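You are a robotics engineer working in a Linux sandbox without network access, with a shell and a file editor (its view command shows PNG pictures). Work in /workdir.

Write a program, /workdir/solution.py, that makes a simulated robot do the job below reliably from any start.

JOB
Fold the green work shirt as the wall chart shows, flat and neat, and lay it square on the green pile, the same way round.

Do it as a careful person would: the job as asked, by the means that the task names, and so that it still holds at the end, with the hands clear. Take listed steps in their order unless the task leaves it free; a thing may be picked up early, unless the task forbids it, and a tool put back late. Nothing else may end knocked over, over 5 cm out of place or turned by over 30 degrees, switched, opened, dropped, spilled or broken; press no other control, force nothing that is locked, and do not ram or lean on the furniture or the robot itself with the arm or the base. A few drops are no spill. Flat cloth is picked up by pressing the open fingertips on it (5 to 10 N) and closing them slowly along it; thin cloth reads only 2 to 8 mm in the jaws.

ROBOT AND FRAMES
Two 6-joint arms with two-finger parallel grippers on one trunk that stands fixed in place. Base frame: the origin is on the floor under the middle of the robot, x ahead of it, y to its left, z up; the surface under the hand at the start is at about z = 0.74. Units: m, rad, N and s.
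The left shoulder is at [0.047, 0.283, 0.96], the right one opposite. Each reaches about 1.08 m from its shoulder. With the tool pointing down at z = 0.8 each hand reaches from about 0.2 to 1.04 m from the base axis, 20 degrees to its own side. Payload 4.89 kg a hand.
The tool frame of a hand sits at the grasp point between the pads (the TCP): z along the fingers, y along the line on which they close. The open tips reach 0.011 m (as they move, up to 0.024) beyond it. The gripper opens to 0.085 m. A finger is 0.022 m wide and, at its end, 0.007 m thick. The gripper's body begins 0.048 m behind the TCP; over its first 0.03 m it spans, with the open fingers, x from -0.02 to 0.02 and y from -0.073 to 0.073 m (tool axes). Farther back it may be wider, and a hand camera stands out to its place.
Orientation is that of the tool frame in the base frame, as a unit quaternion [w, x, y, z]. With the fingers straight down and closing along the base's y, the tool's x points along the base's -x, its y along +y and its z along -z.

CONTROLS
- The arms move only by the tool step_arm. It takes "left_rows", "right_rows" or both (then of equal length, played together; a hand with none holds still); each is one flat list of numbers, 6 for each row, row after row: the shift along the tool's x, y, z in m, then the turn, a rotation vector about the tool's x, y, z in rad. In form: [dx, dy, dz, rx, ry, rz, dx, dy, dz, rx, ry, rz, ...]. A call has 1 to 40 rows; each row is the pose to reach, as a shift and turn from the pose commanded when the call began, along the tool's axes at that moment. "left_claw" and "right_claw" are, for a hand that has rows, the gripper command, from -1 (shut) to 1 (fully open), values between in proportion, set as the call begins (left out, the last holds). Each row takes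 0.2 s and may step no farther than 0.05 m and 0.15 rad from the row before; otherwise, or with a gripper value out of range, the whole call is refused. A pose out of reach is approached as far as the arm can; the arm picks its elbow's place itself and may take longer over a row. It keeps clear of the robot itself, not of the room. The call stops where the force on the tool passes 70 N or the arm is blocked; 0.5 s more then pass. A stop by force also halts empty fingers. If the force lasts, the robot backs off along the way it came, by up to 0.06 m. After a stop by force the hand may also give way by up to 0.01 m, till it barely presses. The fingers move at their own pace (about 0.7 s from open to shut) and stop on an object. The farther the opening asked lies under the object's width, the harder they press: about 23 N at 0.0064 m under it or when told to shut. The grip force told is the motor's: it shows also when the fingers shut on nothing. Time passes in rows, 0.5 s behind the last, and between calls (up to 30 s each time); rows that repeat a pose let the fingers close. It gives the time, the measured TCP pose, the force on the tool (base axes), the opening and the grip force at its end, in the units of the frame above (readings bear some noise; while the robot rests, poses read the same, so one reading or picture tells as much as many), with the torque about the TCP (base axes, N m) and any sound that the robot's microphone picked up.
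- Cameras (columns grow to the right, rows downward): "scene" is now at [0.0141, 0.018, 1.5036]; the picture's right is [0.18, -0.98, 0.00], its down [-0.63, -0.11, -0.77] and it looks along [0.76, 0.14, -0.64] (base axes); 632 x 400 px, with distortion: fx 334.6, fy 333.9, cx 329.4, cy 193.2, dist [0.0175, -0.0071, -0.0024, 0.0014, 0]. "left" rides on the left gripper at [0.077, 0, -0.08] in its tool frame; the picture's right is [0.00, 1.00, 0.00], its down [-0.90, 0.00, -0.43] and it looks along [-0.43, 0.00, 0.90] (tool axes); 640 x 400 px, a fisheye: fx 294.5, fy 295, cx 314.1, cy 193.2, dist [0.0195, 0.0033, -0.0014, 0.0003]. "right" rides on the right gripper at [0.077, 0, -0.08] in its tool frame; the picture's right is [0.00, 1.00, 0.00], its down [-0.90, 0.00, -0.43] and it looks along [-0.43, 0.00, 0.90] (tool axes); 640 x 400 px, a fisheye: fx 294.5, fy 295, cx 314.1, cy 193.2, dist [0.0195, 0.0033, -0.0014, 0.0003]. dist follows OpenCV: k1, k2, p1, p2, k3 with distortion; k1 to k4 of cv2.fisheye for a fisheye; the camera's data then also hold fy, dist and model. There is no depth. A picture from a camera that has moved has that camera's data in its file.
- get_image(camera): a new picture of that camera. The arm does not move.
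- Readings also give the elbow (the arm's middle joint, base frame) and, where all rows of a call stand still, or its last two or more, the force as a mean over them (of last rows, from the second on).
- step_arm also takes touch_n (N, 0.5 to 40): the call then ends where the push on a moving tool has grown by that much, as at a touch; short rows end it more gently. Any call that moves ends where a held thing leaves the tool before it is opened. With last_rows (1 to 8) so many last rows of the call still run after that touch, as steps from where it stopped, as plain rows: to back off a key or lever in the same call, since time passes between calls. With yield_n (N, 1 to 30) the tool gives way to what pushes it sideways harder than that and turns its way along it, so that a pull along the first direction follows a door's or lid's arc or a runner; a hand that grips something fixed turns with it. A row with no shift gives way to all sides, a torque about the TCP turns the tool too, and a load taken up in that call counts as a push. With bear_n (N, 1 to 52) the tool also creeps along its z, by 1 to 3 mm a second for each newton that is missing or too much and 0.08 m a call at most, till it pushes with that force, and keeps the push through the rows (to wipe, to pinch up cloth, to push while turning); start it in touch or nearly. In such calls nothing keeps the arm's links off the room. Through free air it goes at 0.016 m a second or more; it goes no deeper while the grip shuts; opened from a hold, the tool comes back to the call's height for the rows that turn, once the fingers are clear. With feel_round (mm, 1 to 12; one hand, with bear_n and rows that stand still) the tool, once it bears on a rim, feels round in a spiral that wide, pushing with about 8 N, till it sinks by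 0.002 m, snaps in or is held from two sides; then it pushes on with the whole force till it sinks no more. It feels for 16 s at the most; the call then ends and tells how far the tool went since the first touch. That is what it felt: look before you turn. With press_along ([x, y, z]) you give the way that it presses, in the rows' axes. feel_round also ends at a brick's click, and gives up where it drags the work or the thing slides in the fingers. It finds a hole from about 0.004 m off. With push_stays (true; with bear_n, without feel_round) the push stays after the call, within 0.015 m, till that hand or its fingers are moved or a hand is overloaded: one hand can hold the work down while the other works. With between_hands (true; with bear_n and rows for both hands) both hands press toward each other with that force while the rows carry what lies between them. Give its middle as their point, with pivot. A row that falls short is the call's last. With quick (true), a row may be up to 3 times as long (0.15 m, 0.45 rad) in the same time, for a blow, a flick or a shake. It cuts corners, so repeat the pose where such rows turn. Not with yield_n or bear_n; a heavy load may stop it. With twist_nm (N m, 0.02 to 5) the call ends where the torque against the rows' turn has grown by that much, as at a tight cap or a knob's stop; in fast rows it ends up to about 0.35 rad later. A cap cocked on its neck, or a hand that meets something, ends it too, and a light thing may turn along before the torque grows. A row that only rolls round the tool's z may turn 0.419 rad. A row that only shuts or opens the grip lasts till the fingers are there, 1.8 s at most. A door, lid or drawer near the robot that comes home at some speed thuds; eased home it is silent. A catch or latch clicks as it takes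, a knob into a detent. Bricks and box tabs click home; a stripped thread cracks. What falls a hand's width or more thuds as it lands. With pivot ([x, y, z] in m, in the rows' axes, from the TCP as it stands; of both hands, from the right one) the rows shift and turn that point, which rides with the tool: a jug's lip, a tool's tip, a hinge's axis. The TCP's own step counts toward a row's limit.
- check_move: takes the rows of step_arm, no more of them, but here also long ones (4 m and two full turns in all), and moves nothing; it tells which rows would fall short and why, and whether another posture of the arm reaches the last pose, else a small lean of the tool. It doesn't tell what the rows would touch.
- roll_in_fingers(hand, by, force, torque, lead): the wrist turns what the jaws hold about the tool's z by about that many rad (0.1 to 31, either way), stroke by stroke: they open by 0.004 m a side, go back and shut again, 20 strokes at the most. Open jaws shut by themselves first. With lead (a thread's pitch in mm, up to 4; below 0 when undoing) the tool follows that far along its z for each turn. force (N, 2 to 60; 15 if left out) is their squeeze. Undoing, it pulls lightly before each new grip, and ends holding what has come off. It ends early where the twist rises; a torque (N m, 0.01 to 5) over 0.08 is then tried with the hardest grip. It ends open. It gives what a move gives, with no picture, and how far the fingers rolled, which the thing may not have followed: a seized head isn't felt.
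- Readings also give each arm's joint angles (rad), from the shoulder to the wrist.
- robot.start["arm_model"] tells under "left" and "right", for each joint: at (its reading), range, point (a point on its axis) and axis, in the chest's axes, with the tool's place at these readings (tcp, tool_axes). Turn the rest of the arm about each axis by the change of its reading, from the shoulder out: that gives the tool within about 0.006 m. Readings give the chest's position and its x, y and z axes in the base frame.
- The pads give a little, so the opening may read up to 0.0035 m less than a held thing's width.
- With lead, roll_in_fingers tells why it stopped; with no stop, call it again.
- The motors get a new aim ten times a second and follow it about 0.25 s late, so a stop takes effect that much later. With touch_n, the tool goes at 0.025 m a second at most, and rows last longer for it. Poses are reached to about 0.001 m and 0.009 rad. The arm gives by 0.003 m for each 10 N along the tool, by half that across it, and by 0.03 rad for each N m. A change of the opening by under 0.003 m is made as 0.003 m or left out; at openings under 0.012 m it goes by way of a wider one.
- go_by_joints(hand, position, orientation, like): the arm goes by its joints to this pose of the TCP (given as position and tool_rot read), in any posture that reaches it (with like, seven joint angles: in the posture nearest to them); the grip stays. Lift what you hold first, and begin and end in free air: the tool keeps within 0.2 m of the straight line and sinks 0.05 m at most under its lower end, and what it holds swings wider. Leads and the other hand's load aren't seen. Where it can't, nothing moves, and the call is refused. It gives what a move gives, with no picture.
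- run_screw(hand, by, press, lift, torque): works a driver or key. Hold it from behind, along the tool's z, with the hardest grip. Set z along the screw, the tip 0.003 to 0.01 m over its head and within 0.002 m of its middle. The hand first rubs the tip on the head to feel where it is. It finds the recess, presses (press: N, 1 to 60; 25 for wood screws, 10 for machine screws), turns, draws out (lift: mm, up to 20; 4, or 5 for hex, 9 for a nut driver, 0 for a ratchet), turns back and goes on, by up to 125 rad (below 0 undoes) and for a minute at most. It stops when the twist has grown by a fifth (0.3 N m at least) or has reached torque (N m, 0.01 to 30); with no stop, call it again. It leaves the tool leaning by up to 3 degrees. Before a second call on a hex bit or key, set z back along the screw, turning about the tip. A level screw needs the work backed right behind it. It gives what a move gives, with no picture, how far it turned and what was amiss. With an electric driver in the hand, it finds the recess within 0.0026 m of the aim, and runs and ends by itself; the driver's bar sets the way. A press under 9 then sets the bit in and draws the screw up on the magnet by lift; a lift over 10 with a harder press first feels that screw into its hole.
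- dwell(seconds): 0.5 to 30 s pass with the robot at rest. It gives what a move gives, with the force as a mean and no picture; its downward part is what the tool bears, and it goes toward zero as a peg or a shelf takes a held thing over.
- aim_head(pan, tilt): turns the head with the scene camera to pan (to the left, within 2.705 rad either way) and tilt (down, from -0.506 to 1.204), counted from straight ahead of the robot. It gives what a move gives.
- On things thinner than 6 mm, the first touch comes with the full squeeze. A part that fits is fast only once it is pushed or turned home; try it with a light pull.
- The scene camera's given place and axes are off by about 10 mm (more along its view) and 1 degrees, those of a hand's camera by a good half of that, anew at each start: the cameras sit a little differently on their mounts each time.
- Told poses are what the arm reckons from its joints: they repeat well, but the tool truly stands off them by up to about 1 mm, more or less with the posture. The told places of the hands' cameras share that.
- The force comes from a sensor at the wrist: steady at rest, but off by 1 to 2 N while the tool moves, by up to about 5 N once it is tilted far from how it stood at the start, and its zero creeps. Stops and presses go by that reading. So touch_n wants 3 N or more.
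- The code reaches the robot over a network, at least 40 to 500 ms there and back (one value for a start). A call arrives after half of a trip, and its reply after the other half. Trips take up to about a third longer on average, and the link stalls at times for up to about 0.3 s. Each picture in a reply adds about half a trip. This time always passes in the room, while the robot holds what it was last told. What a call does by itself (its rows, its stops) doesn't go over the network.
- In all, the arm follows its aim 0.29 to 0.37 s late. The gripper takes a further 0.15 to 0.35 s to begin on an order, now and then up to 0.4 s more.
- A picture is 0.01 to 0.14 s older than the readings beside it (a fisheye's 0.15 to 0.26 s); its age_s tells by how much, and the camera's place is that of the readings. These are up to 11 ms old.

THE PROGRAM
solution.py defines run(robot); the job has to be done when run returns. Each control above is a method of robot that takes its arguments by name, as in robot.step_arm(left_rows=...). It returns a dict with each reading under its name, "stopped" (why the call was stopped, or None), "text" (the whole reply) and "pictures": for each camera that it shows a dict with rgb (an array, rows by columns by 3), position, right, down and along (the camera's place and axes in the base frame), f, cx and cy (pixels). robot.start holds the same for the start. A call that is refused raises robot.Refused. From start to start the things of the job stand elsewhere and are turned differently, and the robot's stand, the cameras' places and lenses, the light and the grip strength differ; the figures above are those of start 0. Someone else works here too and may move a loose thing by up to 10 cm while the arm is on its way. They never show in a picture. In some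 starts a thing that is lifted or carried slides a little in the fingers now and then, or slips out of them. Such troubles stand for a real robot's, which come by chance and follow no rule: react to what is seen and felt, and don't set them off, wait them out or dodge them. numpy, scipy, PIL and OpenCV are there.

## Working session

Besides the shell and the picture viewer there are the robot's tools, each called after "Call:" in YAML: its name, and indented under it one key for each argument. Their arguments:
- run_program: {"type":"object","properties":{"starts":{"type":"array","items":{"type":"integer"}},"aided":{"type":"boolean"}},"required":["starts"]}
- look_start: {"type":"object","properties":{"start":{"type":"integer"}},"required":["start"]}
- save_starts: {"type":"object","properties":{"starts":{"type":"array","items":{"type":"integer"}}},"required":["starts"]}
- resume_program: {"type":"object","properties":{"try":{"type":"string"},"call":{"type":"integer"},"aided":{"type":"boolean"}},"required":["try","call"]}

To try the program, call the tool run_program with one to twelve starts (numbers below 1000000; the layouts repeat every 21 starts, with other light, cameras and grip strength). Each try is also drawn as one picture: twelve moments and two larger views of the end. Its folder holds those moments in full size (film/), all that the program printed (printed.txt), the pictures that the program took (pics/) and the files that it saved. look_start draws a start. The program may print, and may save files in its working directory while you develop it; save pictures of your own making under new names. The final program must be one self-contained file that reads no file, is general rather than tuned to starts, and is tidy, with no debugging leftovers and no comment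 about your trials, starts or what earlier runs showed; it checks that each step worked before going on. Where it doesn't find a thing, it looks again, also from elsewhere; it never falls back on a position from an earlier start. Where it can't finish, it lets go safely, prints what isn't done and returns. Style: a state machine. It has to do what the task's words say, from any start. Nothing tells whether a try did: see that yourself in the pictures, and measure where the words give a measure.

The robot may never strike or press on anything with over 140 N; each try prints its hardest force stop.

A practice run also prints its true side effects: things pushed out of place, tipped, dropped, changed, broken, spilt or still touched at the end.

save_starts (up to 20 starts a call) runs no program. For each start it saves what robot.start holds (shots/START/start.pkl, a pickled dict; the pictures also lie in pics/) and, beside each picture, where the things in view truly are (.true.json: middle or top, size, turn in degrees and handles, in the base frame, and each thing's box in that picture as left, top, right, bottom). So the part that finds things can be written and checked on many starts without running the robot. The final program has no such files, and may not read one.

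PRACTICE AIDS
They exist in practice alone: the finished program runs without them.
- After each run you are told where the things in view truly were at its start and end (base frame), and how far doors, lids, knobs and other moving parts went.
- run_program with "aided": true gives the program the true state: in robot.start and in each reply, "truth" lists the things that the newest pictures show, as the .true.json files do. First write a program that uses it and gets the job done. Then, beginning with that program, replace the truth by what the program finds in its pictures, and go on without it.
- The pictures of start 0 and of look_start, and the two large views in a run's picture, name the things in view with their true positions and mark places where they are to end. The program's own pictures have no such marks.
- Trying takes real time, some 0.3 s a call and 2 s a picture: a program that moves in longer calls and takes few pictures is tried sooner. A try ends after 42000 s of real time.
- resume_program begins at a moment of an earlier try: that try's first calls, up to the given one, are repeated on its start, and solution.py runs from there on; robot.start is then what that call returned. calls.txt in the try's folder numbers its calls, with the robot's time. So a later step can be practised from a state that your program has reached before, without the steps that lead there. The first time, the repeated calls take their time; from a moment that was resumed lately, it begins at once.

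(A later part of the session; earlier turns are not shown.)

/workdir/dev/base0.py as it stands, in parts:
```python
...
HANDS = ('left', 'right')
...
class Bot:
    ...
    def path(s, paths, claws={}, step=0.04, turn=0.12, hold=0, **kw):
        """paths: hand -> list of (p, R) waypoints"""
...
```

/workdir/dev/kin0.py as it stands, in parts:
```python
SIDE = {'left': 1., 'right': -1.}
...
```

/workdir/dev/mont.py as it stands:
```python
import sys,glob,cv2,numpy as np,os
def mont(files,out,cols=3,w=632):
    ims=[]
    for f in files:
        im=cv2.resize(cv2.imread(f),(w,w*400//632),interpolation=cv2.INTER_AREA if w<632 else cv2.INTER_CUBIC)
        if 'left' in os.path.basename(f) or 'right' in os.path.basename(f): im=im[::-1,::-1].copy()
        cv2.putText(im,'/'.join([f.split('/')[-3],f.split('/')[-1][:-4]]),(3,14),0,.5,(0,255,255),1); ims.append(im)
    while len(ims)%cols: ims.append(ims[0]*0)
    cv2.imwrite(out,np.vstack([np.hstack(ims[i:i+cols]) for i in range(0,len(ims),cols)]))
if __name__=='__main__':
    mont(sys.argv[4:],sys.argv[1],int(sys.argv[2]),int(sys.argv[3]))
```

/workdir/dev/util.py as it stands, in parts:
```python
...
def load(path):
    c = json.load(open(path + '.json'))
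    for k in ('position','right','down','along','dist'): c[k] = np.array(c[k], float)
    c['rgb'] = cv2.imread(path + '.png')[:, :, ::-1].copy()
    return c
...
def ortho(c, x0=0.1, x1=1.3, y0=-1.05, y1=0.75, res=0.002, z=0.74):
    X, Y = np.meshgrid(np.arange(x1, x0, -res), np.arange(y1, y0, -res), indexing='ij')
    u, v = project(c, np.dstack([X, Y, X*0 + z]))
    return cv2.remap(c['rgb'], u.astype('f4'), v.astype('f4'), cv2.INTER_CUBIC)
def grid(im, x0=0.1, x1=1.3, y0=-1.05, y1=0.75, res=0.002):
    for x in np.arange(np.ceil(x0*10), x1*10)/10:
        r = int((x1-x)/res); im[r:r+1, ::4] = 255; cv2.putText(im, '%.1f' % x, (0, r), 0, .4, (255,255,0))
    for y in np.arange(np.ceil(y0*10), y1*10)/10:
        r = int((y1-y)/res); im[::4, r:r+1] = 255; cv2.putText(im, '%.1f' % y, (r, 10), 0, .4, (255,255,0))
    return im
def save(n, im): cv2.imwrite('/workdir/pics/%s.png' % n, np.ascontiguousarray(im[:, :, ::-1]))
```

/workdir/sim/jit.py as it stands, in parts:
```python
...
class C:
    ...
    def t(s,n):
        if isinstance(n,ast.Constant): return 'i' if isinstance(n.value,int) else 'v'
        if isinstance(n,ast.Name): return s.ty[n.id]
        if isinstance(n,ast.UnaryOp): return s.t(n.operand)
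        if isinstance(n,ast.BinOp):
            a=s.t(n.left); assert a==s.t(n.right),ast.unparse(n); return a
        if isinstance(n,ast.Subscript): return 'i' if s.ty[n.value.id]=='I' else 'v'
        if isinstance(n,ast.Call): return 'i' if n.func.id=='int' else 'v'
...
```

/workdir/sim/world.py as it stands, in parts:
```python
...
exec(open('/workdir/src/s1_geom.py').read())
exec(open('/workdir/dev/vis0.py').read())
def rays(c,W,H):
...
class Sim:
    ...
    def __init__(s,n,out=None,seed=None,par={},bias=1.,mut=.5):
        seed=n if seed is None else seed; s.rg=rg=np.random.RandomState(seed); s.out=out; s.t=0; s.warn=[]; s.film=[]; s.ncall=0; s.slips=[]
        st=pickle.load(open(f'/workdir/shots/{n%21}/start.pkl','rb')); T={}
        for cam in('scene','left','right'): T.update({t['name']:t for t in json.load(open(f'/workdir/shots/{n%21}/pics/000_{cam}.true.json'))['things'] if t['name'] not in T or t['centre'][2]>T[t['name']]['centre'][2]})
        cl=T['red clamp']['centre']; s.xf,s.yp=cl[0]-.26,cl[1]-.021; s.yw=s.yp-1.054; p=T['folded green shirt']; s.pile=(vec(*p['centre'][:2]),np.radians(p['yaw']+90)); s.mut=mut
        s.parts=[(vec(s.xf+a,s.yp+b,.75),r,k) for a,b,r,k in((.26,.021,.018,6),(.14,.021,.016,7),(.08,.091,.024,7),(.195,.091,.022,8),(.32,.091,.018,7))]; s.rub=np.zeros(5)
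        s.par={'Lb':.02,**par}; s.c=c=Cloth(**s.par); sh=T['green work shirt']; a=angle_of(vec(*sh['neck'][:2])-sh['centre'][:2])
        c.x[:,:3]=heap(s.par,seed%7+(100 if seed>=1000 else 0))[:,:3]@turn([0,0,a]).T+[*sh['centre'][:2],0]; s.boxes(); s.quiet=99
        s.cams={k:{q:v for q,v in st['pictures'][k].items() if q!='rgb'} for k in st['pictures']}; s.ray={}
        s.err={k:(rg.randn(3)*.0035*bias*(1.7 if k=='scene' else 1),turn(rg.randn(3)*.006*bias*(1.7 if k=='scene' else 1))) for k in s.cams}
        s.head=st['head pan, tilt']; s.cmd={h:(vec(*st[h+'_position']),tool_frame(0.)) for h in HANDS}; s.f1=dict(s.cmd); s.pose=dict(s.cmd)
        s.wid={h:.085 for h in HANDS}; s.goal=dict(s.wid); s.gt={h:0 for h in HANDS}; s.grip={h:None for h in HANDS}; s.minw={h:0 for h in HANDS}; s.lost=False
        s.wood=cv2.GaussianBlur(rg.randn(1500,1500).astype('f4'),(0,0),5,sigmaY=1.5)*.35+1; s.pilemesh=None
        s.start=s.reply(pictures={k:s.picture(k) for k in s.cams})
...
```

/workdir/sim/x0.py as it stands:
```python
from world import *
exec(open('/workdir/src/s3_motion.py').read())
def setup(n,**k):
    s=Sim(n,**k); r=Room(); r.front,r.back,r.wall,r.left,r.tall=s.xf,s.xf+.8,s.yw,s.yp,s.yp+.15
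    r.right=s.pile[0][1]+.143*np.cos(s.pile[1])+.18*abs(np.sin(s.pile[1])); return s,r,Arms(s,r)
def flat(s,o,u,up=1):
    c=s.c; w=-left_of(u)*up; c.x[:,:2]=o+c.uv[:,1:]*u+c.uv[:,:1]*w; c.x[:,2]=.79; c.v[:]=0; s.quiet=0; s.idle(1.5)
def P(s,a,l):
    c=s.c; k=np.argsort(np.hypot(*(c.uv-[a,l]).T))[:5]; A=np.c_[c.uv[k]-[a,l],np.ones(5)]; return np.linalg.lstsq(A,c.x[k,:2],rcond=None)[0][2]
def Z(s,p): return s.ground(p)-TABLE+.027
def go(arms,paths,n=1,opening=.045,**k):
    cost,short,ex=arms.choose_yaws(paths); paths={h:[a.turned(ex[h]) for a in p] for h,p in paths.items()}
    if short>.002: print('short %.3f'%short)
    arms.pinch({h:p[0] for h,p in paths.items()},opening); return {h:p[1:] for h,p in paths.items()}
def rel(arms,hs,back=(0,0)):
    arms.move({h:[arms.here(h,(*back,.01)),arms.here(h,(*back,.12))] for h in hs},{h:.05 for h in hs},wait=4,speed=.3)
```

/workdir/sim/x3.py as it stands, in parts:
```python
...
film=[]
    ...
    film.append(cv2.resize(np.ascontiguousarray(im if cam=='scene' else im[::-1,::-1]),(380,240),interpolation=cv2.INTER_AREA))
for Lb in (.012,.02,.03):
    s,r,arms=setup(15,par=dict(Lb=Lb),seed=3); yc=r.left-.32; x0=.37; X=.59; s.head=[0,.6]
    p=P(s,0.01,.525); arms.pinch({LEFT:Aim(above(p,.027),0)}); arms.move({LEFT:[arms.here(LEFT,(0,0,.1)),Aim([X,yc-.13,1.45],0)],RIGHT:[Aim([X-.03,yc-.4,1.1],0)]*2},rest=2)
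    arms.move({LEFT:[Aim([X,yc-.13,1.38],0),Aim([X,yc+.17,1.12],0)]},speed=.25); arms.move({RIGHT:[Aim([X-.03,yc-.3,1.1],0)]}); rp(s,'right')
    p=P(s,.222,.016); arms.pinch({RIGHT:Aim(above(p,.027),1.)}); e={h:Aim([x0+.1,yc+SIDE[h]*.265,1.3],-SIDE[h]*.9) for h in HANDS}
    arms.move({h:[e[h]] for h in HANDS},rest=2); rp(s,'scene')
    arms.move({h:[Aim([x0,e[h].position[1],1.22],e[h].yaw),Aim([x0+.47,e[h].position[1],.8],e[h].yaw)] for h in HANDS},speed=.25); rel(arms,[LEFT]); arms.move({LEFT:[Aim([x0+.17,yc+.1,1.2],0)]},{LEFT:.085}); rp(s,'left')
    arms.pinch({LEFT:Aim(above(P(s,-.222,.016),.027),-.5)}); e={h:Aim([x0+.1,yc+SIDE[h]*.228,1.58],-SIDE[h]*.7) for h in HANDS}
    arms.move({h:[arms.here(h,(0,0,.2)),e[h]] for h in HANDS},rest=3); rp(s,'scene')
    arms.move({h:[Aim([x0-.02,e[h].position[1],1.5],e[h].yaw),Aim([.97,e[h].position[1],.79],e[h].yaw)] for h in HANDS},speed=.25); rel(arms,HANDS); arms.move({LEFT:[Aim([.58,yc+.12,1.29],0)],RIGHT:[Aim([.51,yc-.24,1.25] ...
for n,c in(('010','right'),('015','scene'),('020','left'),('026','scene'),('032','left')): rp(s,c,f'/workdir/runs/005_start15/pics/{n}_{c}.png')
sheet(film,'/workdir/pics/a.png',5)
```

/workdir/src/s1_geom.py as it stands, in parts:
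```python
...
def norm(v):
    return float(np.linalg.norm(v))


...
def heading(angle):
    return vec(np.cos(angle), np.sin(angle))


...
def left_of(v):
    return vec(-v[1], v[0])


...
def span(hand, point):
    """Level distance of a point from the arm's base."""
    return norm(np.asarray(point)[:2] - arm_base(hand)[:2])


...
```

View /workdir/start0/pics/000_scene.png

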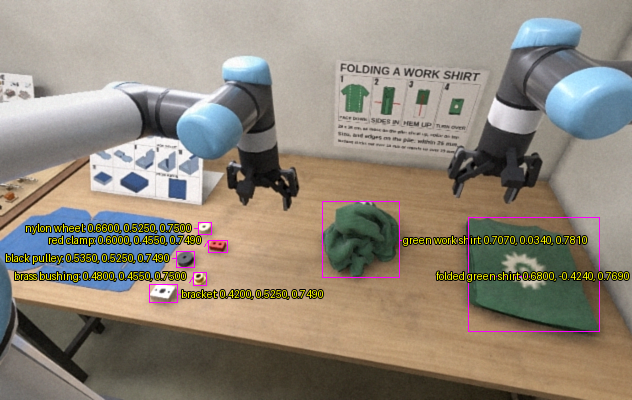

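```bash
cd /workdir; python dev/mont.py pics/b.png 3 560 runs/005_start15/pics/{003_left,010_right,015_scene,020_left,026_scene,032_left}.png $(for n in 0 3 4 5 6 7 10 13 14 16 19; do ls runs/005_start$n/pics/*_left.png | tail -1; done | head -6); cat runs/005_start15/log.txt | cut -c1-220 | grep -v "^    {" | head -70; grep "^    {" runs/005_start15/log.txt | tail -1
```

```text
start 1798422343.095640 t=0.0 wall=0 None 
   left [0.4971, 0.2593, 1.0861] F[0.0, 0.0, 0.0] w0.0852 ff0.0 
   right [0.5648, -0.294, 1.0346] F[0.0, 0.0, 0.0] w0.0852 ff0.1
at t=7.1 wall=63 None 
   left [0.7973, -0.0457, 0.7672] F[0.8, -0.1, 6.1] w0.0456 ff0.7 
   right [0.5601, -0.2358, 1.1001] F[0.2, -0.1, -0.6] w0.0852 ff0.0
shut t=10.8 wall=302 None 
   left [0.7971, -0.0464, 0.7689] F[0.8, -0.1, 6.3] w0.006 ff22.6 
   right [0.56, -0.2357, 1.1001] F[-0.2, -0.1, -0.4] w0.0852 ff0.1
lifted t=14.2 wall=492 None 
   left [0.5892, -0.0666, 1.4474] F[-1.0, 0.4, -0.7] w0.0056 ff21.8 
   right [0.56, -0.236, 1.1002] F[0.4, 0.2, -0.2] w0.0852 ff0.1
tail t=17.3 wall=629 None 
   left [0.5901, 0.2341, 1.1198] F[-0.3, 0.6, -0.7] w0.0056 ff21.7 
   right [0.5602, -0.2356, 1.1002] F[0.1, 0.2, -0.2] w0.0852 ff0.1
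at t=20.6 wall=747 None 
   left [0.5901, 0.2336, 1.1197] F[-0.4, 0.6, -0.4] w0.0056 ff21.7 
   right [0.558, -0.0622, 0.7644] F[0.6, -0.2, 1.4] w0.0452 ff0.2
shut t=22.6 wall=832 None 
   left [0.5899, 0.2336, 1.1195] F[-0.6, 0.5, -0.2] w0.0056 ff21.6 
   right [0.5583, -0.0623, 0.7664] F[-0.6, -0.9, 4.4] w0.0064 ff2.9
spread t=25.6 wall=986 None 
   left [0.47, 0.3284, 1.3004] F[0.7, -0.9, -1.4] w0.0052 ff20.7 
   right [0.4671, -0.1997, 1.2981] F[-0.1, 1.2, -1.6] w0.0036 ff29.2
spread t=25.6 wall=1001 None 
   left [0.47, 0.3284, 1.3004] F[0.7, -0.9, -1.4] w0.0052 ff20.7 
   right [0.4671, -0.1997, 1.2981] F[-0.1, 1.2, -1.6] w0.0036 ff29.2
lay t=30.2 wall=1202 None 
   left [0.8405, 0.3269, 0.8006] F[-0.3, -0.6, 0.4] w0.0052 ff20.6 
   right [0.8388, -0.2008, 0.799] F[-0.2, 0.6, -0.4] w0.0036 ff28.7
look t=34.2 wall=1428 None 
   left [0.5393, 0.1651, 1.1988] F[0.0, -0.4, 0.1] w0.0852 ff0.0 
   right [0.8396, -0.2006, 0.799] F[-0.1, 0.8, -0.5] w0.0036 ff28.7
at t=37.4 wall=1540 None 
   left [0.4559, -0.055, 0.7663] F[-0.2, -0.3, 0.5] w0.0452 ff0.1 
   right [0.8397, -0.2006, 0.7992] F[0.5, 0.4, -0.1] w0.0036 ff28.9
shut t=40.0 wall=1649 None 
   left [0.4561, -0.055, 0.7669] F[0.3, -0.1, 1.3] w0.0029 ff29.0 
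   right [0.8396, -0.2005, 0.7992] F[0.3, 0.4, -0.3] w0.0036 ff29.0
hem t=44.0 wall=1801 None 
   left [0.4704, 0.2942, 1.5809] F[-0.8, -1.4, -0.8] w0.0029 ff29.0 
   right [0.473, -0.1721, 1.5815] F[-1.0, 0.9, -1.4] w0.0036 ff28.5
hem t=44.0 wall=1812 None 
   left [0.4704, 0.2942, 1.5809] F[-0.8, -1.4, -0.8] w0.0029 ff29.0 
   right [0.473, -0.1721, 1.5815] F[-1.0, 0.9, -1.4] w0.0036 ff28.5
lay t=49.9 wall=2011 None 
   left [0.9691, 0.298, 0.7909] F[-0.3, -1.6, 0.3] w0.0029 ff28.8 
   right [0.9679, -0.1711, 0.7899] F[0.0, 2.6, -1.3] w0.0036 ff28.6
look t=54.5 wall=2087 None 
   left [0.5808, 0.184, 1.2907] F[0.6, -0.3, 0.0] w0.0852 ff0.0 
   right [0.5083, -0.1763, 1.2492] F[0.3, -0.2, -0.3] w0.0852 ff0.0
at t=58.1 wall=2122 None 
   left [0.5787, 0.2876, 0.7678] F[-0.3, -0.4, 7.2] w0.0456 ff1.1 
   right [0.5739, -0.1118, 0.767] F[-0.3, 0.0, 5.4] w0.0456 ff0.9
shut t=64.9 wall=2466 None 
   left [0.5784, 0.2876, 0.769] F[1.0, -0.4, 5.7] w0.0036 ff8.4 
   right [0.574, -0.1116, 0.7689] F[0.3, 1.0, 6.4] w0.0072 ff11.4
sleeves t=67.4 wall=2544 stopped in row 8 (left hand): the held thing left the tool; the commanded pose is now the measured one 
   left [0.5148, 0.3886, 1.2428] F[-0.1, 0.0, 0.3] w0.0 ff23.0 
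   right [0.5143, -0.2067, 1.2431] F[-0.1, 0.0, -2.2] w0.006 ff7.6
    {'name': 'green work shirt', 'centre': [0.504, -0.22, 0.945], 'corners': [[0.42, -0.117, 0.741], [0.442, -0.291, 0.94], [0.591, -0.28, 0.764], [0.582, -0.193, 0.754]], 'top_z': 1.237, 'own_corners': [[0.416, -0.14, 0.77], [0.61, -0.239, 0.754], [0.506, -0.221, 1.201], [0.434, -0.203, 0.741]], 'lies_open': 0.08, 'neck': [0.45, -0.283, 1.01]}
```

View /workdir/pics/b.png

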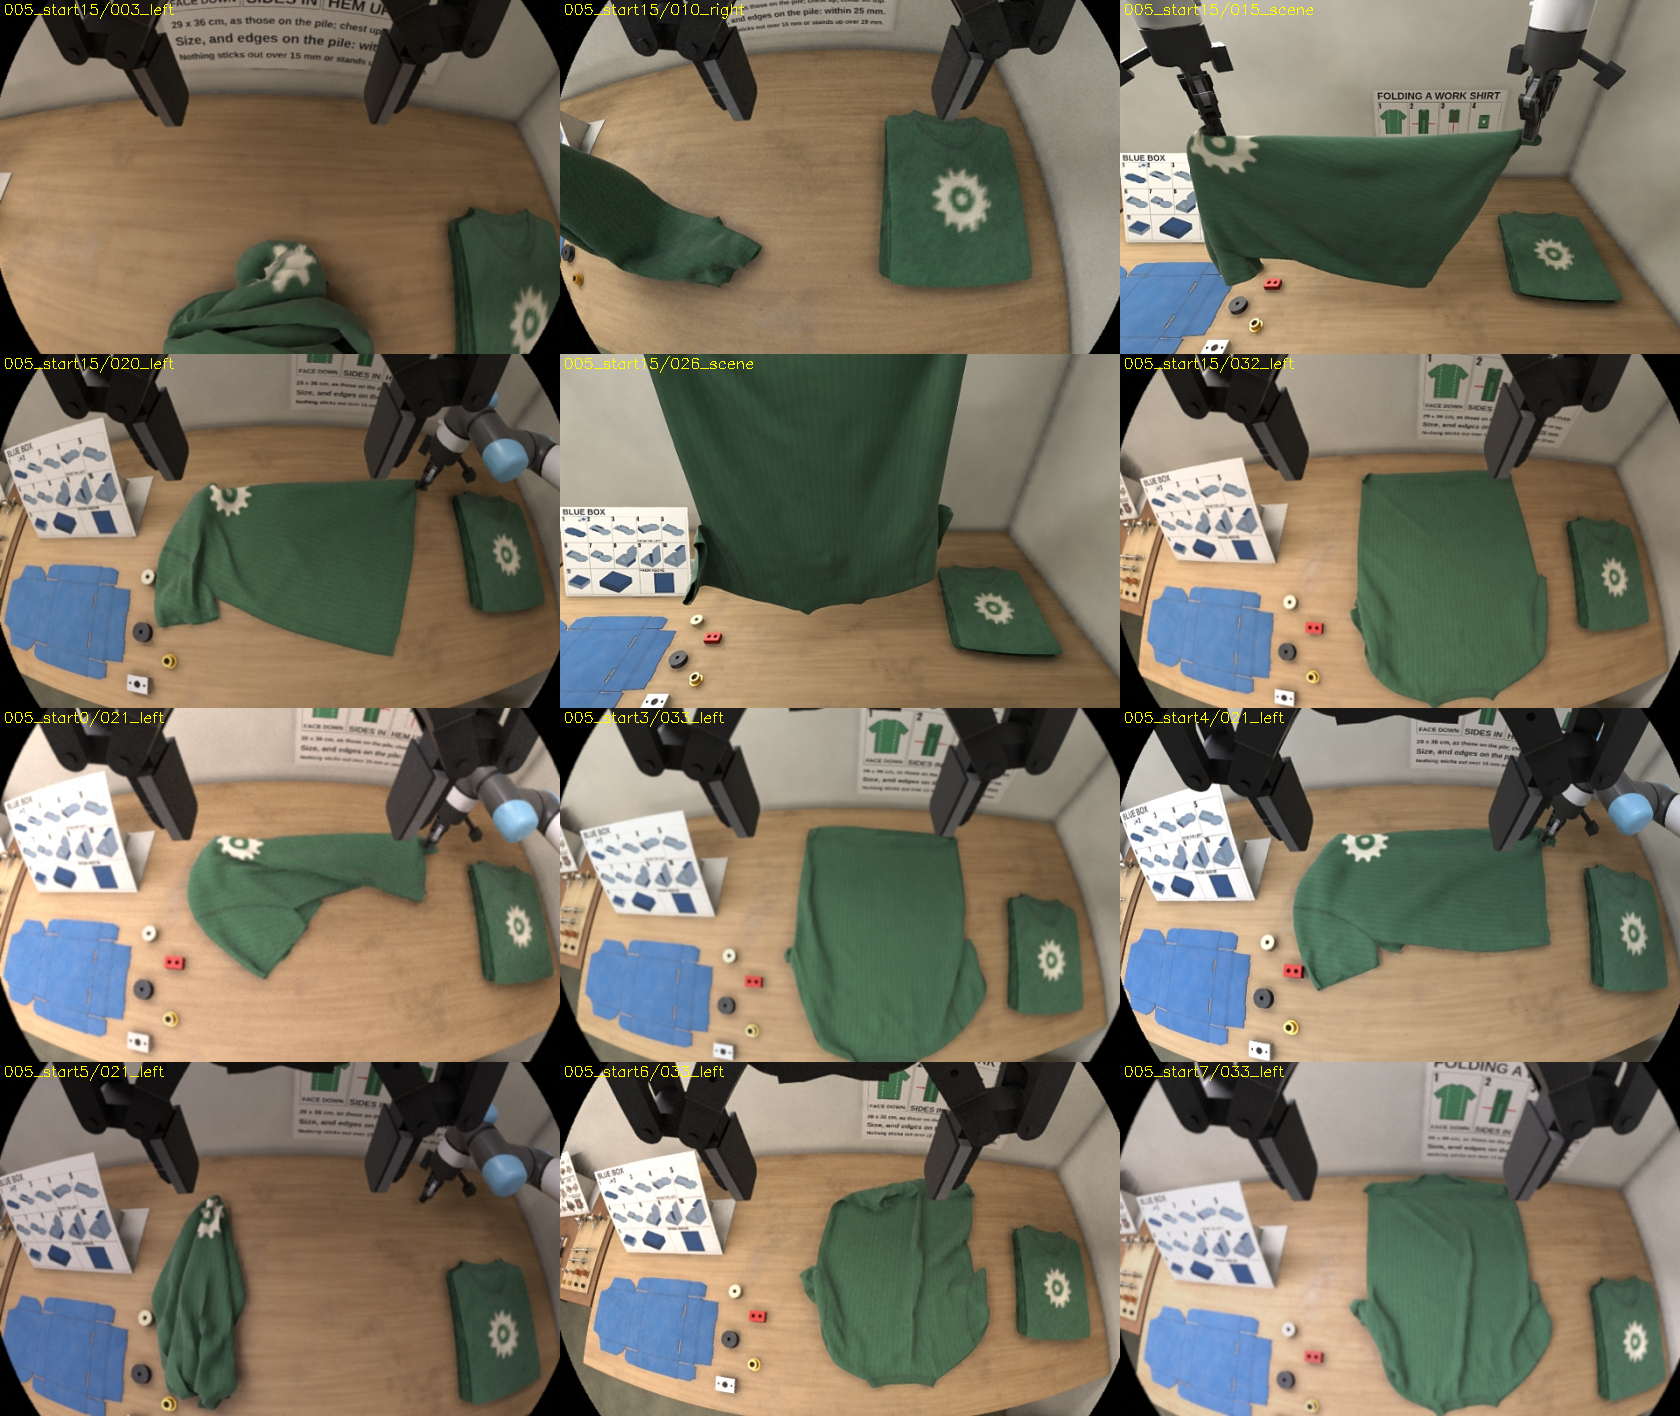

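```bash
cd /workdir/sim; python - <<'E'
s=open('x3.py').read()
s=s.replace("e={h:Aim([x0+.1,yc+SIDE[h]*.265,1.3],-SIDE[h]*.9) for h in HANDS}","w=md(s)/2+.012; print(w); e={h:Aim([x0+.1,yc+SIDE[h]*w,1.3],-SIDE[h]*.9) for h in HANDS}")
s=s.replace("e={h:Aim([x0+.1,yc+SIDE[h]*.228,1.58],-SIDE[h]*.7) for h in HANDS}","w=md(s)/2+.008; print(w); e={h:Aim([x0+.1,yc+SIDE[h]*w,1.58],-SIDE[h]*.7) for h in HANDS}")
s=s.replace("for Lb in (.012,.02,.03):","def md(s):\n    a,b=[s.grip[h]['k'] for h in HANDS]; return np.linalg.norm(s.c.uv[a][:,None]-s.c.uv[b],axis=2).min()\nfor Lb in (.012,.02,.03):\n  try:")
s=s.replace("print(s.warn)\n","print(s.warn)\n  except Exception as e:\n    print(Lb,repr(e),s.warn)\n    while len(film)%5: film.append(film[0]*0)\n")
open('x3.py','w').write(s)
E
time python x3.py
```

```text
0.012 TypeError("'NoneType' object is not subscriptable") ['overstretch 1 @15.8', 'overstretch 2 @15.8', 'overstretch 4 @15.8']
0.02 TypeError("'NoneType' object is not subscriptable") ['overstretch 2 @15.4', 'overstretch 3 @15.4', 'right presses hard @15.9']
0.24780405680397186
0.11879094605898427
['overstretch 1 @18.6', 'overstretch 2 @18.7']
real	0m35.689s
user	0m35.387s
sys	0m0.217s
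```

```bash
cd /workdir/sim; python - <<'E'
s=open('x3.py').read()
s=s.replace("p=P(s,.222,.016); arms.pinch","k=s.c.x[:,1].argmin(); sg=np.sign(s.c.uv[k,0]); print('tip',s.c.uv[k]); p=s.c.x[k,:2]+[0,.02]; arms.pinch")
s=s.replace("P(s,-.222,.016)","P(s,-sg*.222,.016)").replace("p=P(s,0.01,.525)","p=P(s,0.02,.50)")
open('x3.py','w').write(s)
E
time python x3.py
```

```text
tip [-0.2375  0.    ]
0.2724042538835431
0.2209310344827586
['overstretch 1 @18.6']
tip [-0.2375  0.    ]
0.25431817134573065
0.2209310344827586
['overstretch 1 @18.4', 'overstretch 2 @18.5', 'overstretch 3 @18.7']
tip [-0.2375  0.    ]
0.27386417010356306
0.2209310344827586
['overstretch 1 @18.6', 'overstretch 2 @18.7', 'overstretch 3 @18.8']
real	1m4.208s
user	0m57.212s
sys	0m0.179s
```

View /workdir/pics/a.png

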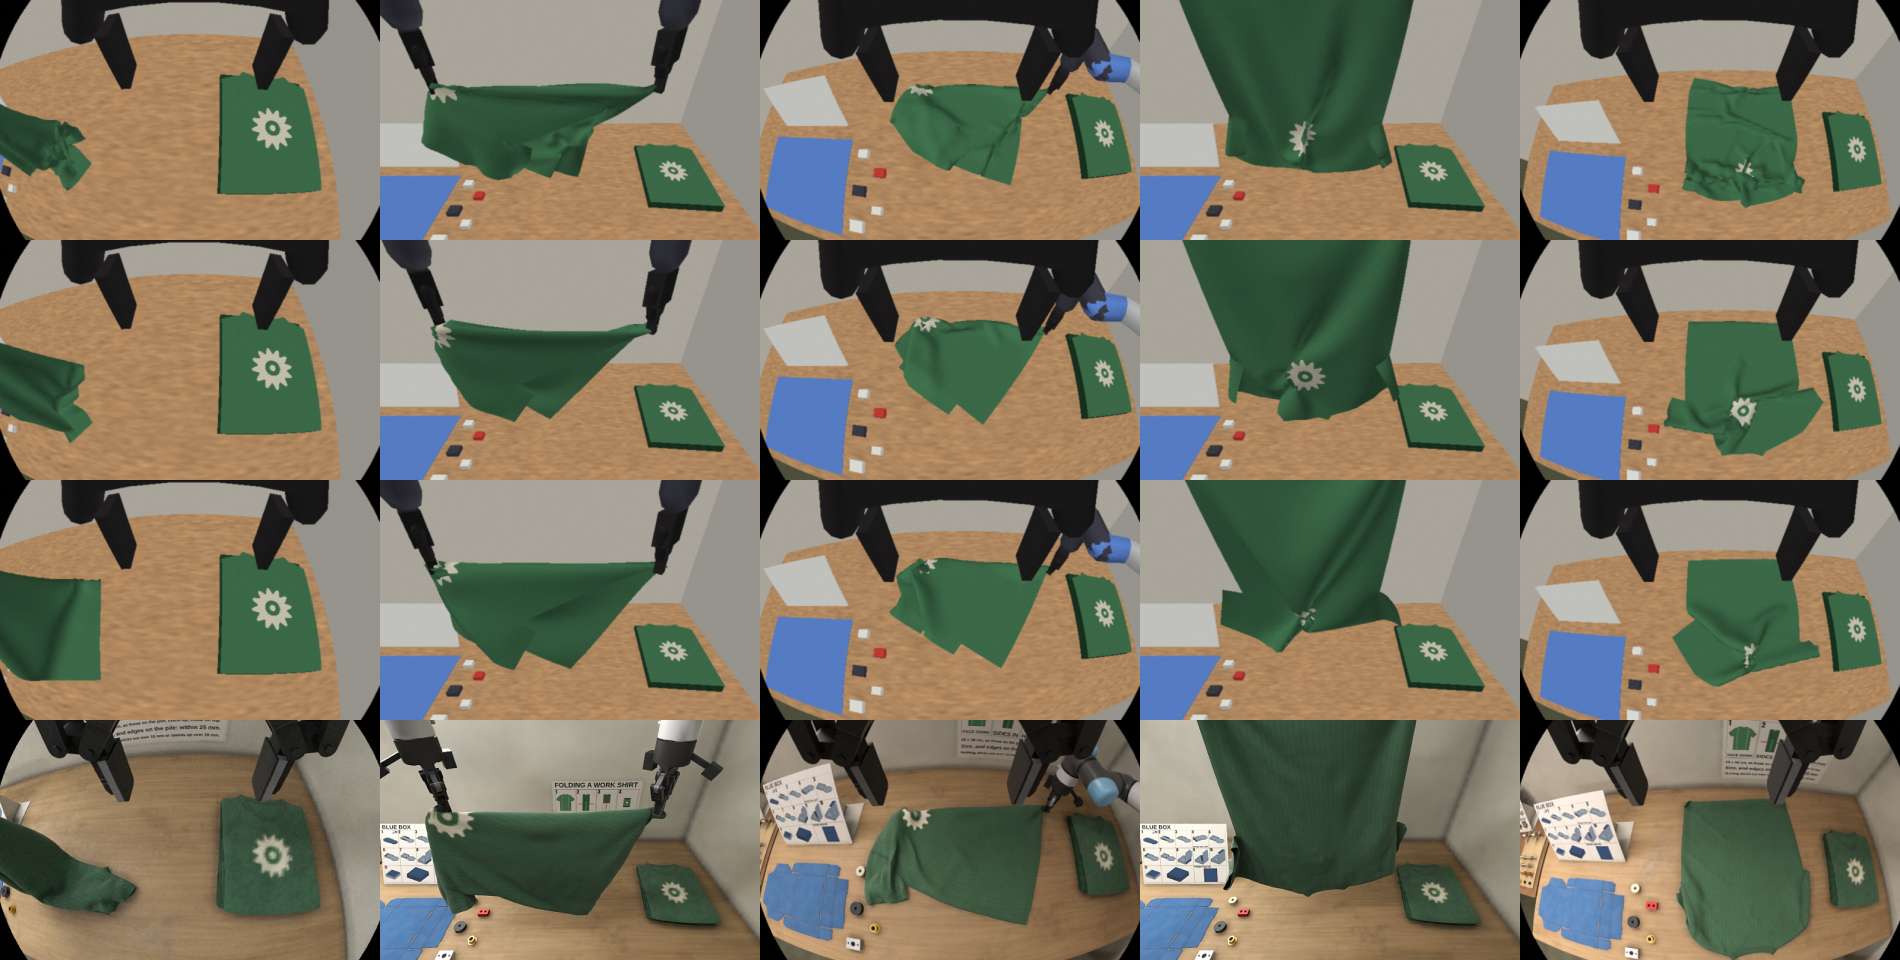

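```bash
cd /workdir/sim; cat kern.py; python - <<'E'
from x0 import *
import json
for n in range(21):
    T={}
    for cam in('scene','left','right'): T.update({t['name']:t for t in json.load(open(f'/workdir/shots/{n}/pics/000_{cam}.true.json'))['things'] if t['name'] not in T or t['centre'][2]>T[t['name']]['centre'][2]})
    p=T['folded green shirt']; c=vec(*p['centre'][:2]); a=np.radians(p['yaw']+90); e=heading(a); w=left_of(e); xf=T['red clamp']['centre'][0]-.26
    f=lambda u,v:c+u*e+v*w
    print(n,'xf %.2f'%xf,c,'yaw %5.1f'%np.degrees(a),'L: NL %.2f FL %.2f NR %.2f'%(span(LEFT,f(-.16,.12)),span(LEFT,f(.16,.12)),span(LEFT,f(-.16,-.12))),'R: FR %.2f NL %.2f'%(span(RIGHT,f(.16,-.12)),span(RIGHT,f(-.16,.12))),'heap',T['green work shirt']['centre'][:2], p['size'])
E
```

```text
from jit import *
@jit
def broad(x:V,r:V,n:i,T:I,nt:i,head:I,nxt:I,out:I,cap:i,mar:f,near:f,w:F):
    for k in range(32768): head[k]=-1
    for k in range(n):
        c=x[k]*40.0
        h=(int(X(c))&31)*1024+(int(Y(c))&31)*32+(int(Z(c))&31)
        nxt[k]=head[h]
        head[h]=k
    m=0
    for t in range(0,nt,3):
        a=x[T[t]]
        b=x[T[t+1]]
        c=x[T[t+2]]
        ce=(a+b+c)*0.333333
        rc=(r[T[t]]+r[T[t+1]]+r[T[t+2]])*0.333333
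        R2=sqrt(max(max(dot(a-ce,a-ce),dot(b-ce,b-ce)),dot(c-ce,c-ce)))+mar*0.45
        R2=R2*R2
        N=cross(b-a,c-a)
        N=N/sqrt(dot(N,N)+1e-20)
        lo=(min(min(a,b),c)-mar)*40.0
        hi=(max(max(a,b),c)+mar)*40.0
        y0=int(Y(lo))
        y1=int(Y(hi))+1
        z0=int(Z(lo))
        z1=int(Z(hi))+1
        if y1-y0>6 or z1-z0>6: continue
        for ix in range(int(X(lo)),int(X(hi))+1):
            for iy in range(y0,y1):
                for iz in range(z0,z1):
                    k=head[(ix&31)*1024+(iy&31)*32+(iz&31)]
                    while k>=0:
                        d=x[k]-ce
                        s=dot(d,N)
                        if abs(s)<mar and dot(d,d)-s*s<R2:
                            d=r[k]-rc
                            if dot(d,d)>near and m<cap:
                                out[m]=k
                                out[m+1]=t
                                m+=2
                        k=nxt[k]
    return m
@jit
def narrow(x:V,w:F,T:I,pr:I,m:i,ci:I,cv:V,rad:f):
    o=0
    for k in range(0,m,2):
        t=pr[k+1]
        a=x[T[t]]
        e=x[T[t+1]]-a
        g=x[T[t+2]]-a
        p=x[pr[k]]-a
        ee=dot(e,e)
        eg=dot(e,g)
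        gg=dot(g,g)
        pe=dot(p,e)
        pg=dot(p,g)
        dn=1.0/(ee*gg-eg*eg+1e-14)
        u=(gg*pe-eg*pg)*dn
        v=(ee*pg-eg*pe)*dn
        if u<-0.22 or v<-0.22 or u+v>1.22: continue
        if u<0.0:
            u=0.0
            v=min(max(pg/gg,0.0),1.0)
        elif v<0.0:
            v=0.0
            u=min(max(pe/ee,0.0),1.0)
        elif u+v>1.0:
            v=min(max((pg-pe-eg+ee)/(ee+gg-eg-eg),0.0),1.0)
            u=1.0-v
        p=p-e*u-g*v
        dn=sqrt(dot(p,p))
        if dn<rad and dn>1e-6:
            ee=1.0-u-v
            gg=w[pr[k]]+ee*ee*w[T[t]]+u*u*w[T[t+1]]+v*v*w[T[t+2]]
            if gg>0.05:
                ci[o*2]=pr[k]
                ci[o*2+1]=T[t]
                ci[o*2+2]=T[t+1]
                ci[o*2+3]=T[t+2]
                cv[o]=p/dn
                cv[o+1]=vec(ee,u,v,1.0/gg)
                o+=2
    return o
@jit
def steps(ns:i,x:V,p:V,vel:V,w:F,n:i,E:I,L:F,ne:i,B:I,Bk:V,Ba:F,nb:i,ci:I,cv:V,nc:i,bx:V,nbx:i,dt:f,damp:f,th:f,mu:f,imp:V):
    G=vec(0.0,0.0,-9.81*dt)
    for it in range(ns):
        for k in range(n):
            p[k]=x[k]
            if w[k]>0.0: vel[k]=vel[k]*damp+G
            x[k]=x[k]+vel[k]*dt
        for k in range(nb):
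            a=B[k*4]
            b=B[k*4+1]
            c=B[k*4+2]
            d=B[k*4+3]
            K=Bk[k]
            o=x[a]
            s=(Y(K)*(x[b]-o)+Z(K)*(x[c]-o)+W(K)*(x[d]-o))*Ba[k]
            x[a]=o-s*X(K)*w[a]
            x[b]=x[b]-s*Y(K)*w[b]
            x[c]=x[c]-s*Z(K)*w[c]
            x[d]=x[d]-s*W(K)*w[d]
        for k in range(ne):
            a=E[k*2]
            b=E[k*2+1]
            s=x[a]-x[b]
            o=1.0-L[k]/sqrt(dot(s,s)+1e-14)
            s=s*max(o,o*0.25)/(w[a]+w[b]+1e-6)
            x[a]=x[a]-s*w[a]
            x[b]=x[b]+s*w[b]
        for k in range(0,nc,2):
            a=ci[k*2]
            b=ci[k*2+1]
            c=ci[k*2+2]
            d=ci[k*2+3]
            K=cv[k+1]
            N=cv[k]
            s=x[a]-X(K)*x[b]-Y(K)*x[c]-Z(K)*x[d]
            o=th-dot(s,N)
            if o>0.0:
                o=min(o,0.0002)
                s=s-(p[a]-X(K)*p[b]-Y(K)*p[c]-Z(K)*p[d])
                s=s-N*dot(s,N)
                s=(N*o-s*min(mu*o/sqrt(dot(s,s)+1e-18),1.0))*W(K)
                x[a]=x[a]+s*w[a]
                x[b]=x[b]-s*X(K)*w[b]
                x[c]=x[c]-s*Y(K)*w[c]
                x[d]=x[d]-s*Z(K)*w[d]
        for j in range(0,nbx,3):
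            K=bx[j+1]
            G2=bx[j+2]
            for k in range(n):
                s=x[k]-bx[j]
                if Z(s)>Z(K)+W(K): continue
                s=vec(X(s)*X(G2)+Y(s)*Y(G2),Y(s)*X(G2)-X(s)*Y(G2),Z(s))
                s=s-max(min(s,K),-K)
                o=sqrt(dot(s,s)+1e-14)
                if o<W(K) and w[k]>0.0:
                    N=vec(X(s)*X(G2)-Y(s)*Y(G2),Y(s)*X(G2)+X(s)*Y(G2),Z(s))/o
                    o=min(W(K)-o,0.001)
                    s=x[k]-p[k]
                    s=s-N*dot(s,N)
                    s=N*o-s*min(Z(G2)*o/sqrt(dot(s,s)+1e-18),1.0)
                    x[k]=x[k]+s
                    imp[j]=imp[j]+s
        for k in range(n):
            if w[k]>0.0: vel[k]=(x[k]-p[k])/dt
    return 0
@jit
def raster(P:V,A:V,T:I,nt:i,zb:F,out:V,wd:i,ht:i):
    for t in range(0,nt,3):
        a=P[T[t]]
        b=P[T[t+1]]
        c=P[T[t+2]]
        lo=min(min(a,b),c)
        hi=max(max(a,b),c)
        if Z(lo)<0.0: continue
        ar=Z(cross(b-a,c-a))
        if abs(ar)<1e-6: continue
        for y in range(int(max(Y(lo),0.0)),int(min(Y(hi)+1.0,float(ht)))):
            for x in range(int(max(X(lo),0.0)),int(min(X(hi)+1.0,float(wd)))):
                q=vec(float(x),float(y),0.0)-a
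                u=Z(cross(q,c-a))/ar
                v=Z(cross(b-a,q))/ar
                if u>=0.0 and v>=0.0 and u+v<=1.0:
                    z=Z(a+(b-a)*u+(c-a)*v)
                    if z<zb[y*wd+x]:
                        zb[y*wd+x]=z
                        q=A[T[t]]*(1.0-u-v)+A[T[t+1]]*u+A[T[t+2]]*v
                        out[y*wd+x]=vec(X(q),Y(q),Z(q),W(q)*ar/abs(ar))
    return 0
0 xf 0.34 [ 0.68  -0.424] yaw  -5.0 L: NL 0.85 FL 1.08 NR 1.05 R: FR 0.78 NL 0.49 heap [0.707, 0.034] [0.286, 0.372, 0.02]Traceback (most recent call last):
  File "<stdin>", line 6, in <module>
KeyError: 'folded green shirt'
```

```bash
cd /workdir/sim; python - <<'E'
from x0 import *
import json
for n in range(21):
    T=[]
    for cam in('scene','left','right'): T+=json.load(open(f'/workdir/shots/{n}/pics/000_{cam}.true.json'))['things']
    P_={(t['name'],tuple(t['centre']),t.get('yaw'),tuple(t.get('size',[]))) for t in T if 'folded' in t['name']}
    print(n,sorted({t['name'] for t in T if 'shirt' in t['name']}),P_)
E
```

```text
0 ['folded green shirt', 'green work shirt'] {('folded green shirt', (0.68, -0.424, 0.769), -95.0, (0.286, 0.372, 0.02))}
1 ['green work shirt'] set()
2 ['folded green shirt', 'green work shirt'] {('folded green shirt', (0.565, -0.752, 0.769), -77.0, (0.286, 0.372, 0.02)), ('folded green shirt', (0.577, -0.74, 0.749), -79.0, (0.286, 0.372, 0.02))}
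3 ['folded green shirt', 'green work shirt'] {('folded green shirt', (0.601, -0.414, 0.749), -102.0, (0.286, 0.372, 0.02)), ('folded green shirt', (0.585, -0.416, 0.769), -100.0, (0.286, 0.372, 0.02))}
4 ['folded green shirt', 'green work shirt'] {('folded green shirt', (0.566, -0.399, 0.769), -100.0, (0.286, 0.372, 0.02)), ('folded green shirt', (0.582, -0.398, 0.749), -102.0, (0.286, 0.372, 0.02))}
5 ['folded green shirt', 'green work shirt'] {('folded green shirt', (0.464, -0.38, 0.769), -90.0, (0.286, 0.372, 0.02)), ('folded green shirt', (0.481, -0.376, 0.749), -92.0, (0.286, 0.372, 0.02))}
6 ['green work shirt'] set()
7 ['folded green shirt', 'green work shirt'] {('folded green shirt', (0.52, -0.382, 0.749), -94.0, (0.286, 0.372, 0.02)), ('folded green shirt', (0.503, -0.384, 0.769), -91.0, (0.286, 0.372, 0.02))}
8 ['folded green shirt', 'green work shirt'] {('folded green shirt', (0.582, -0.457, 0.749), -100.0, (0.286, 0.372, 0.02)), ('folded green shirt', (0.566, -0.456, 0.769), -97.0, (0.286, 0.372, 0.02))}
9 ['folded green shirt', 'green work shirt'] {('folded green shirt', (0.771, -0.797, 0.769), -87.0, (0.286, 0.372, 0.02))}
10 ['folded green shirt', 'green work shirt'] {('folded green shirt', (0.56, -0.416, 0.769), -70.0, (0.286, 0.372, 0.02)), ('folded green shirt', (0.57, -0.41, 0.749), -73.0, (0.286, 0.372, 0.02))}
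11 ['folded green shirt', 'green work shirt'] {('folded green shirt', (0.731, -0.606, 0.769), -76.0, (0.286, 0.372, 0.02)), ('folded green shirt', (0.744, -0.595, 0.749), -79.0, (0.286, 0.372, 0.02))}
12 ['folded green shirt', 'green work shirt'] {('folded green shirt', (0.611, -0.627, 0.769), -92.0, (0.286, 0.372, 0.02)), ('folded green shirt', (0.628, -0.626, 0.749), -95.0, (0.286, 0.372, 0.02))}
13 ['folded green shirt', 'green work shirt'] {('folded green shirt', (0.559, -0.472, 0.769), -83.0, (0.286, 0.372, 0.02)), ('folded green shirt', (0.574, -0.459, 0.749), -85.0, (0.286, 0.372, 0.02))}
14 ['folded green shirt', 'green work shirt'] {('folded green shirt', (0.479, -0.438, 0.749), -93.0, (0.286, 0.372, 0.02)), ('folded green shirt', (0.462, -0.44, 0.769), -91.0, (0.286, 0.372, 0.02))}
15 ['folded green shirt', 'green work shirt'] {('folded green shirt', (0.684, -0.448, 0.749), -96.0, (0.286, 0.372, 0.02)), ('folded green shirt', (0.667, -0.446, 0.769), -94.0, (0.286, 0.372, 0.02))}
16 ['folded green shirt', 'green work shirt'] {('folded green shirt', (0.626, -0.529, 0.769), -79.0, (0.286, 0.372, 0.02)), ('folded green shirt', (0.64, -0.515, 0.749), -82.0, (0.286, 0.372, 0.02))}
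17 ['folded green shirt', 'green work shirt'] {('folded green shirt', (0.484, -0.481, 0.769), -82.0, (0.286, 0.372, 0.02))}
18 ['folded green shirt', 'green work shirt'] {('folded green shirt', (0.599, -0.332, 0.769), -91.0, (0.286, 0.372, 0.02)), ('folded green shirt', (0.616, -0.33, 0.749), -93.0, (0.286, 0.372, 0.02))}
19 ['folded green shirt', 'green work shirt'] {('folded green shirt', (0.698, -0.497, 0.749), -81.0, (0.286, 0.372, 0.02)), ('folded green shirt', (0.685, -0.51, 0.769), -79.0, (0.286, 0.372, 0.02))}
20 ['folded green shirt', 'green work shirt'] {('folded green shirt', (0.597, -0.516, 0.769), -83.0, (0.286, 0.372, 0.02)), ('folded green shirt', (0.611, -0.503, 0.749), -86.0, (0.286, 0.372, 0.02))}
```

```bash
cd /workdir; grep -l "folded" shots/22/pics/*.true.json runs/005_start6/* runs/005_start6/pics/* 2>/dev/null; python - <<'E'
import sys; sys.path.insert(0,'/workdir/dev')
from util import *
ims=[]
for f in ['shots/1/pics/000_scene','shots/22/pics/000_scene','runs/005_start6/pics/000_scene']+sorted(__import__('glob').glob('runs/005_start6/pics/*_right.png'))[-1:]:
    c=load(f.replace('.png','')); ims.append(grid(ortho(c,.3,1.2,-1.05,0,z=.779),.3,1.2,-1.05,0))
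save('b',np.vstack([np.hstack(ims[:2]),np.hstack(ims[2:])]))
E
```

```text
(no output)
```

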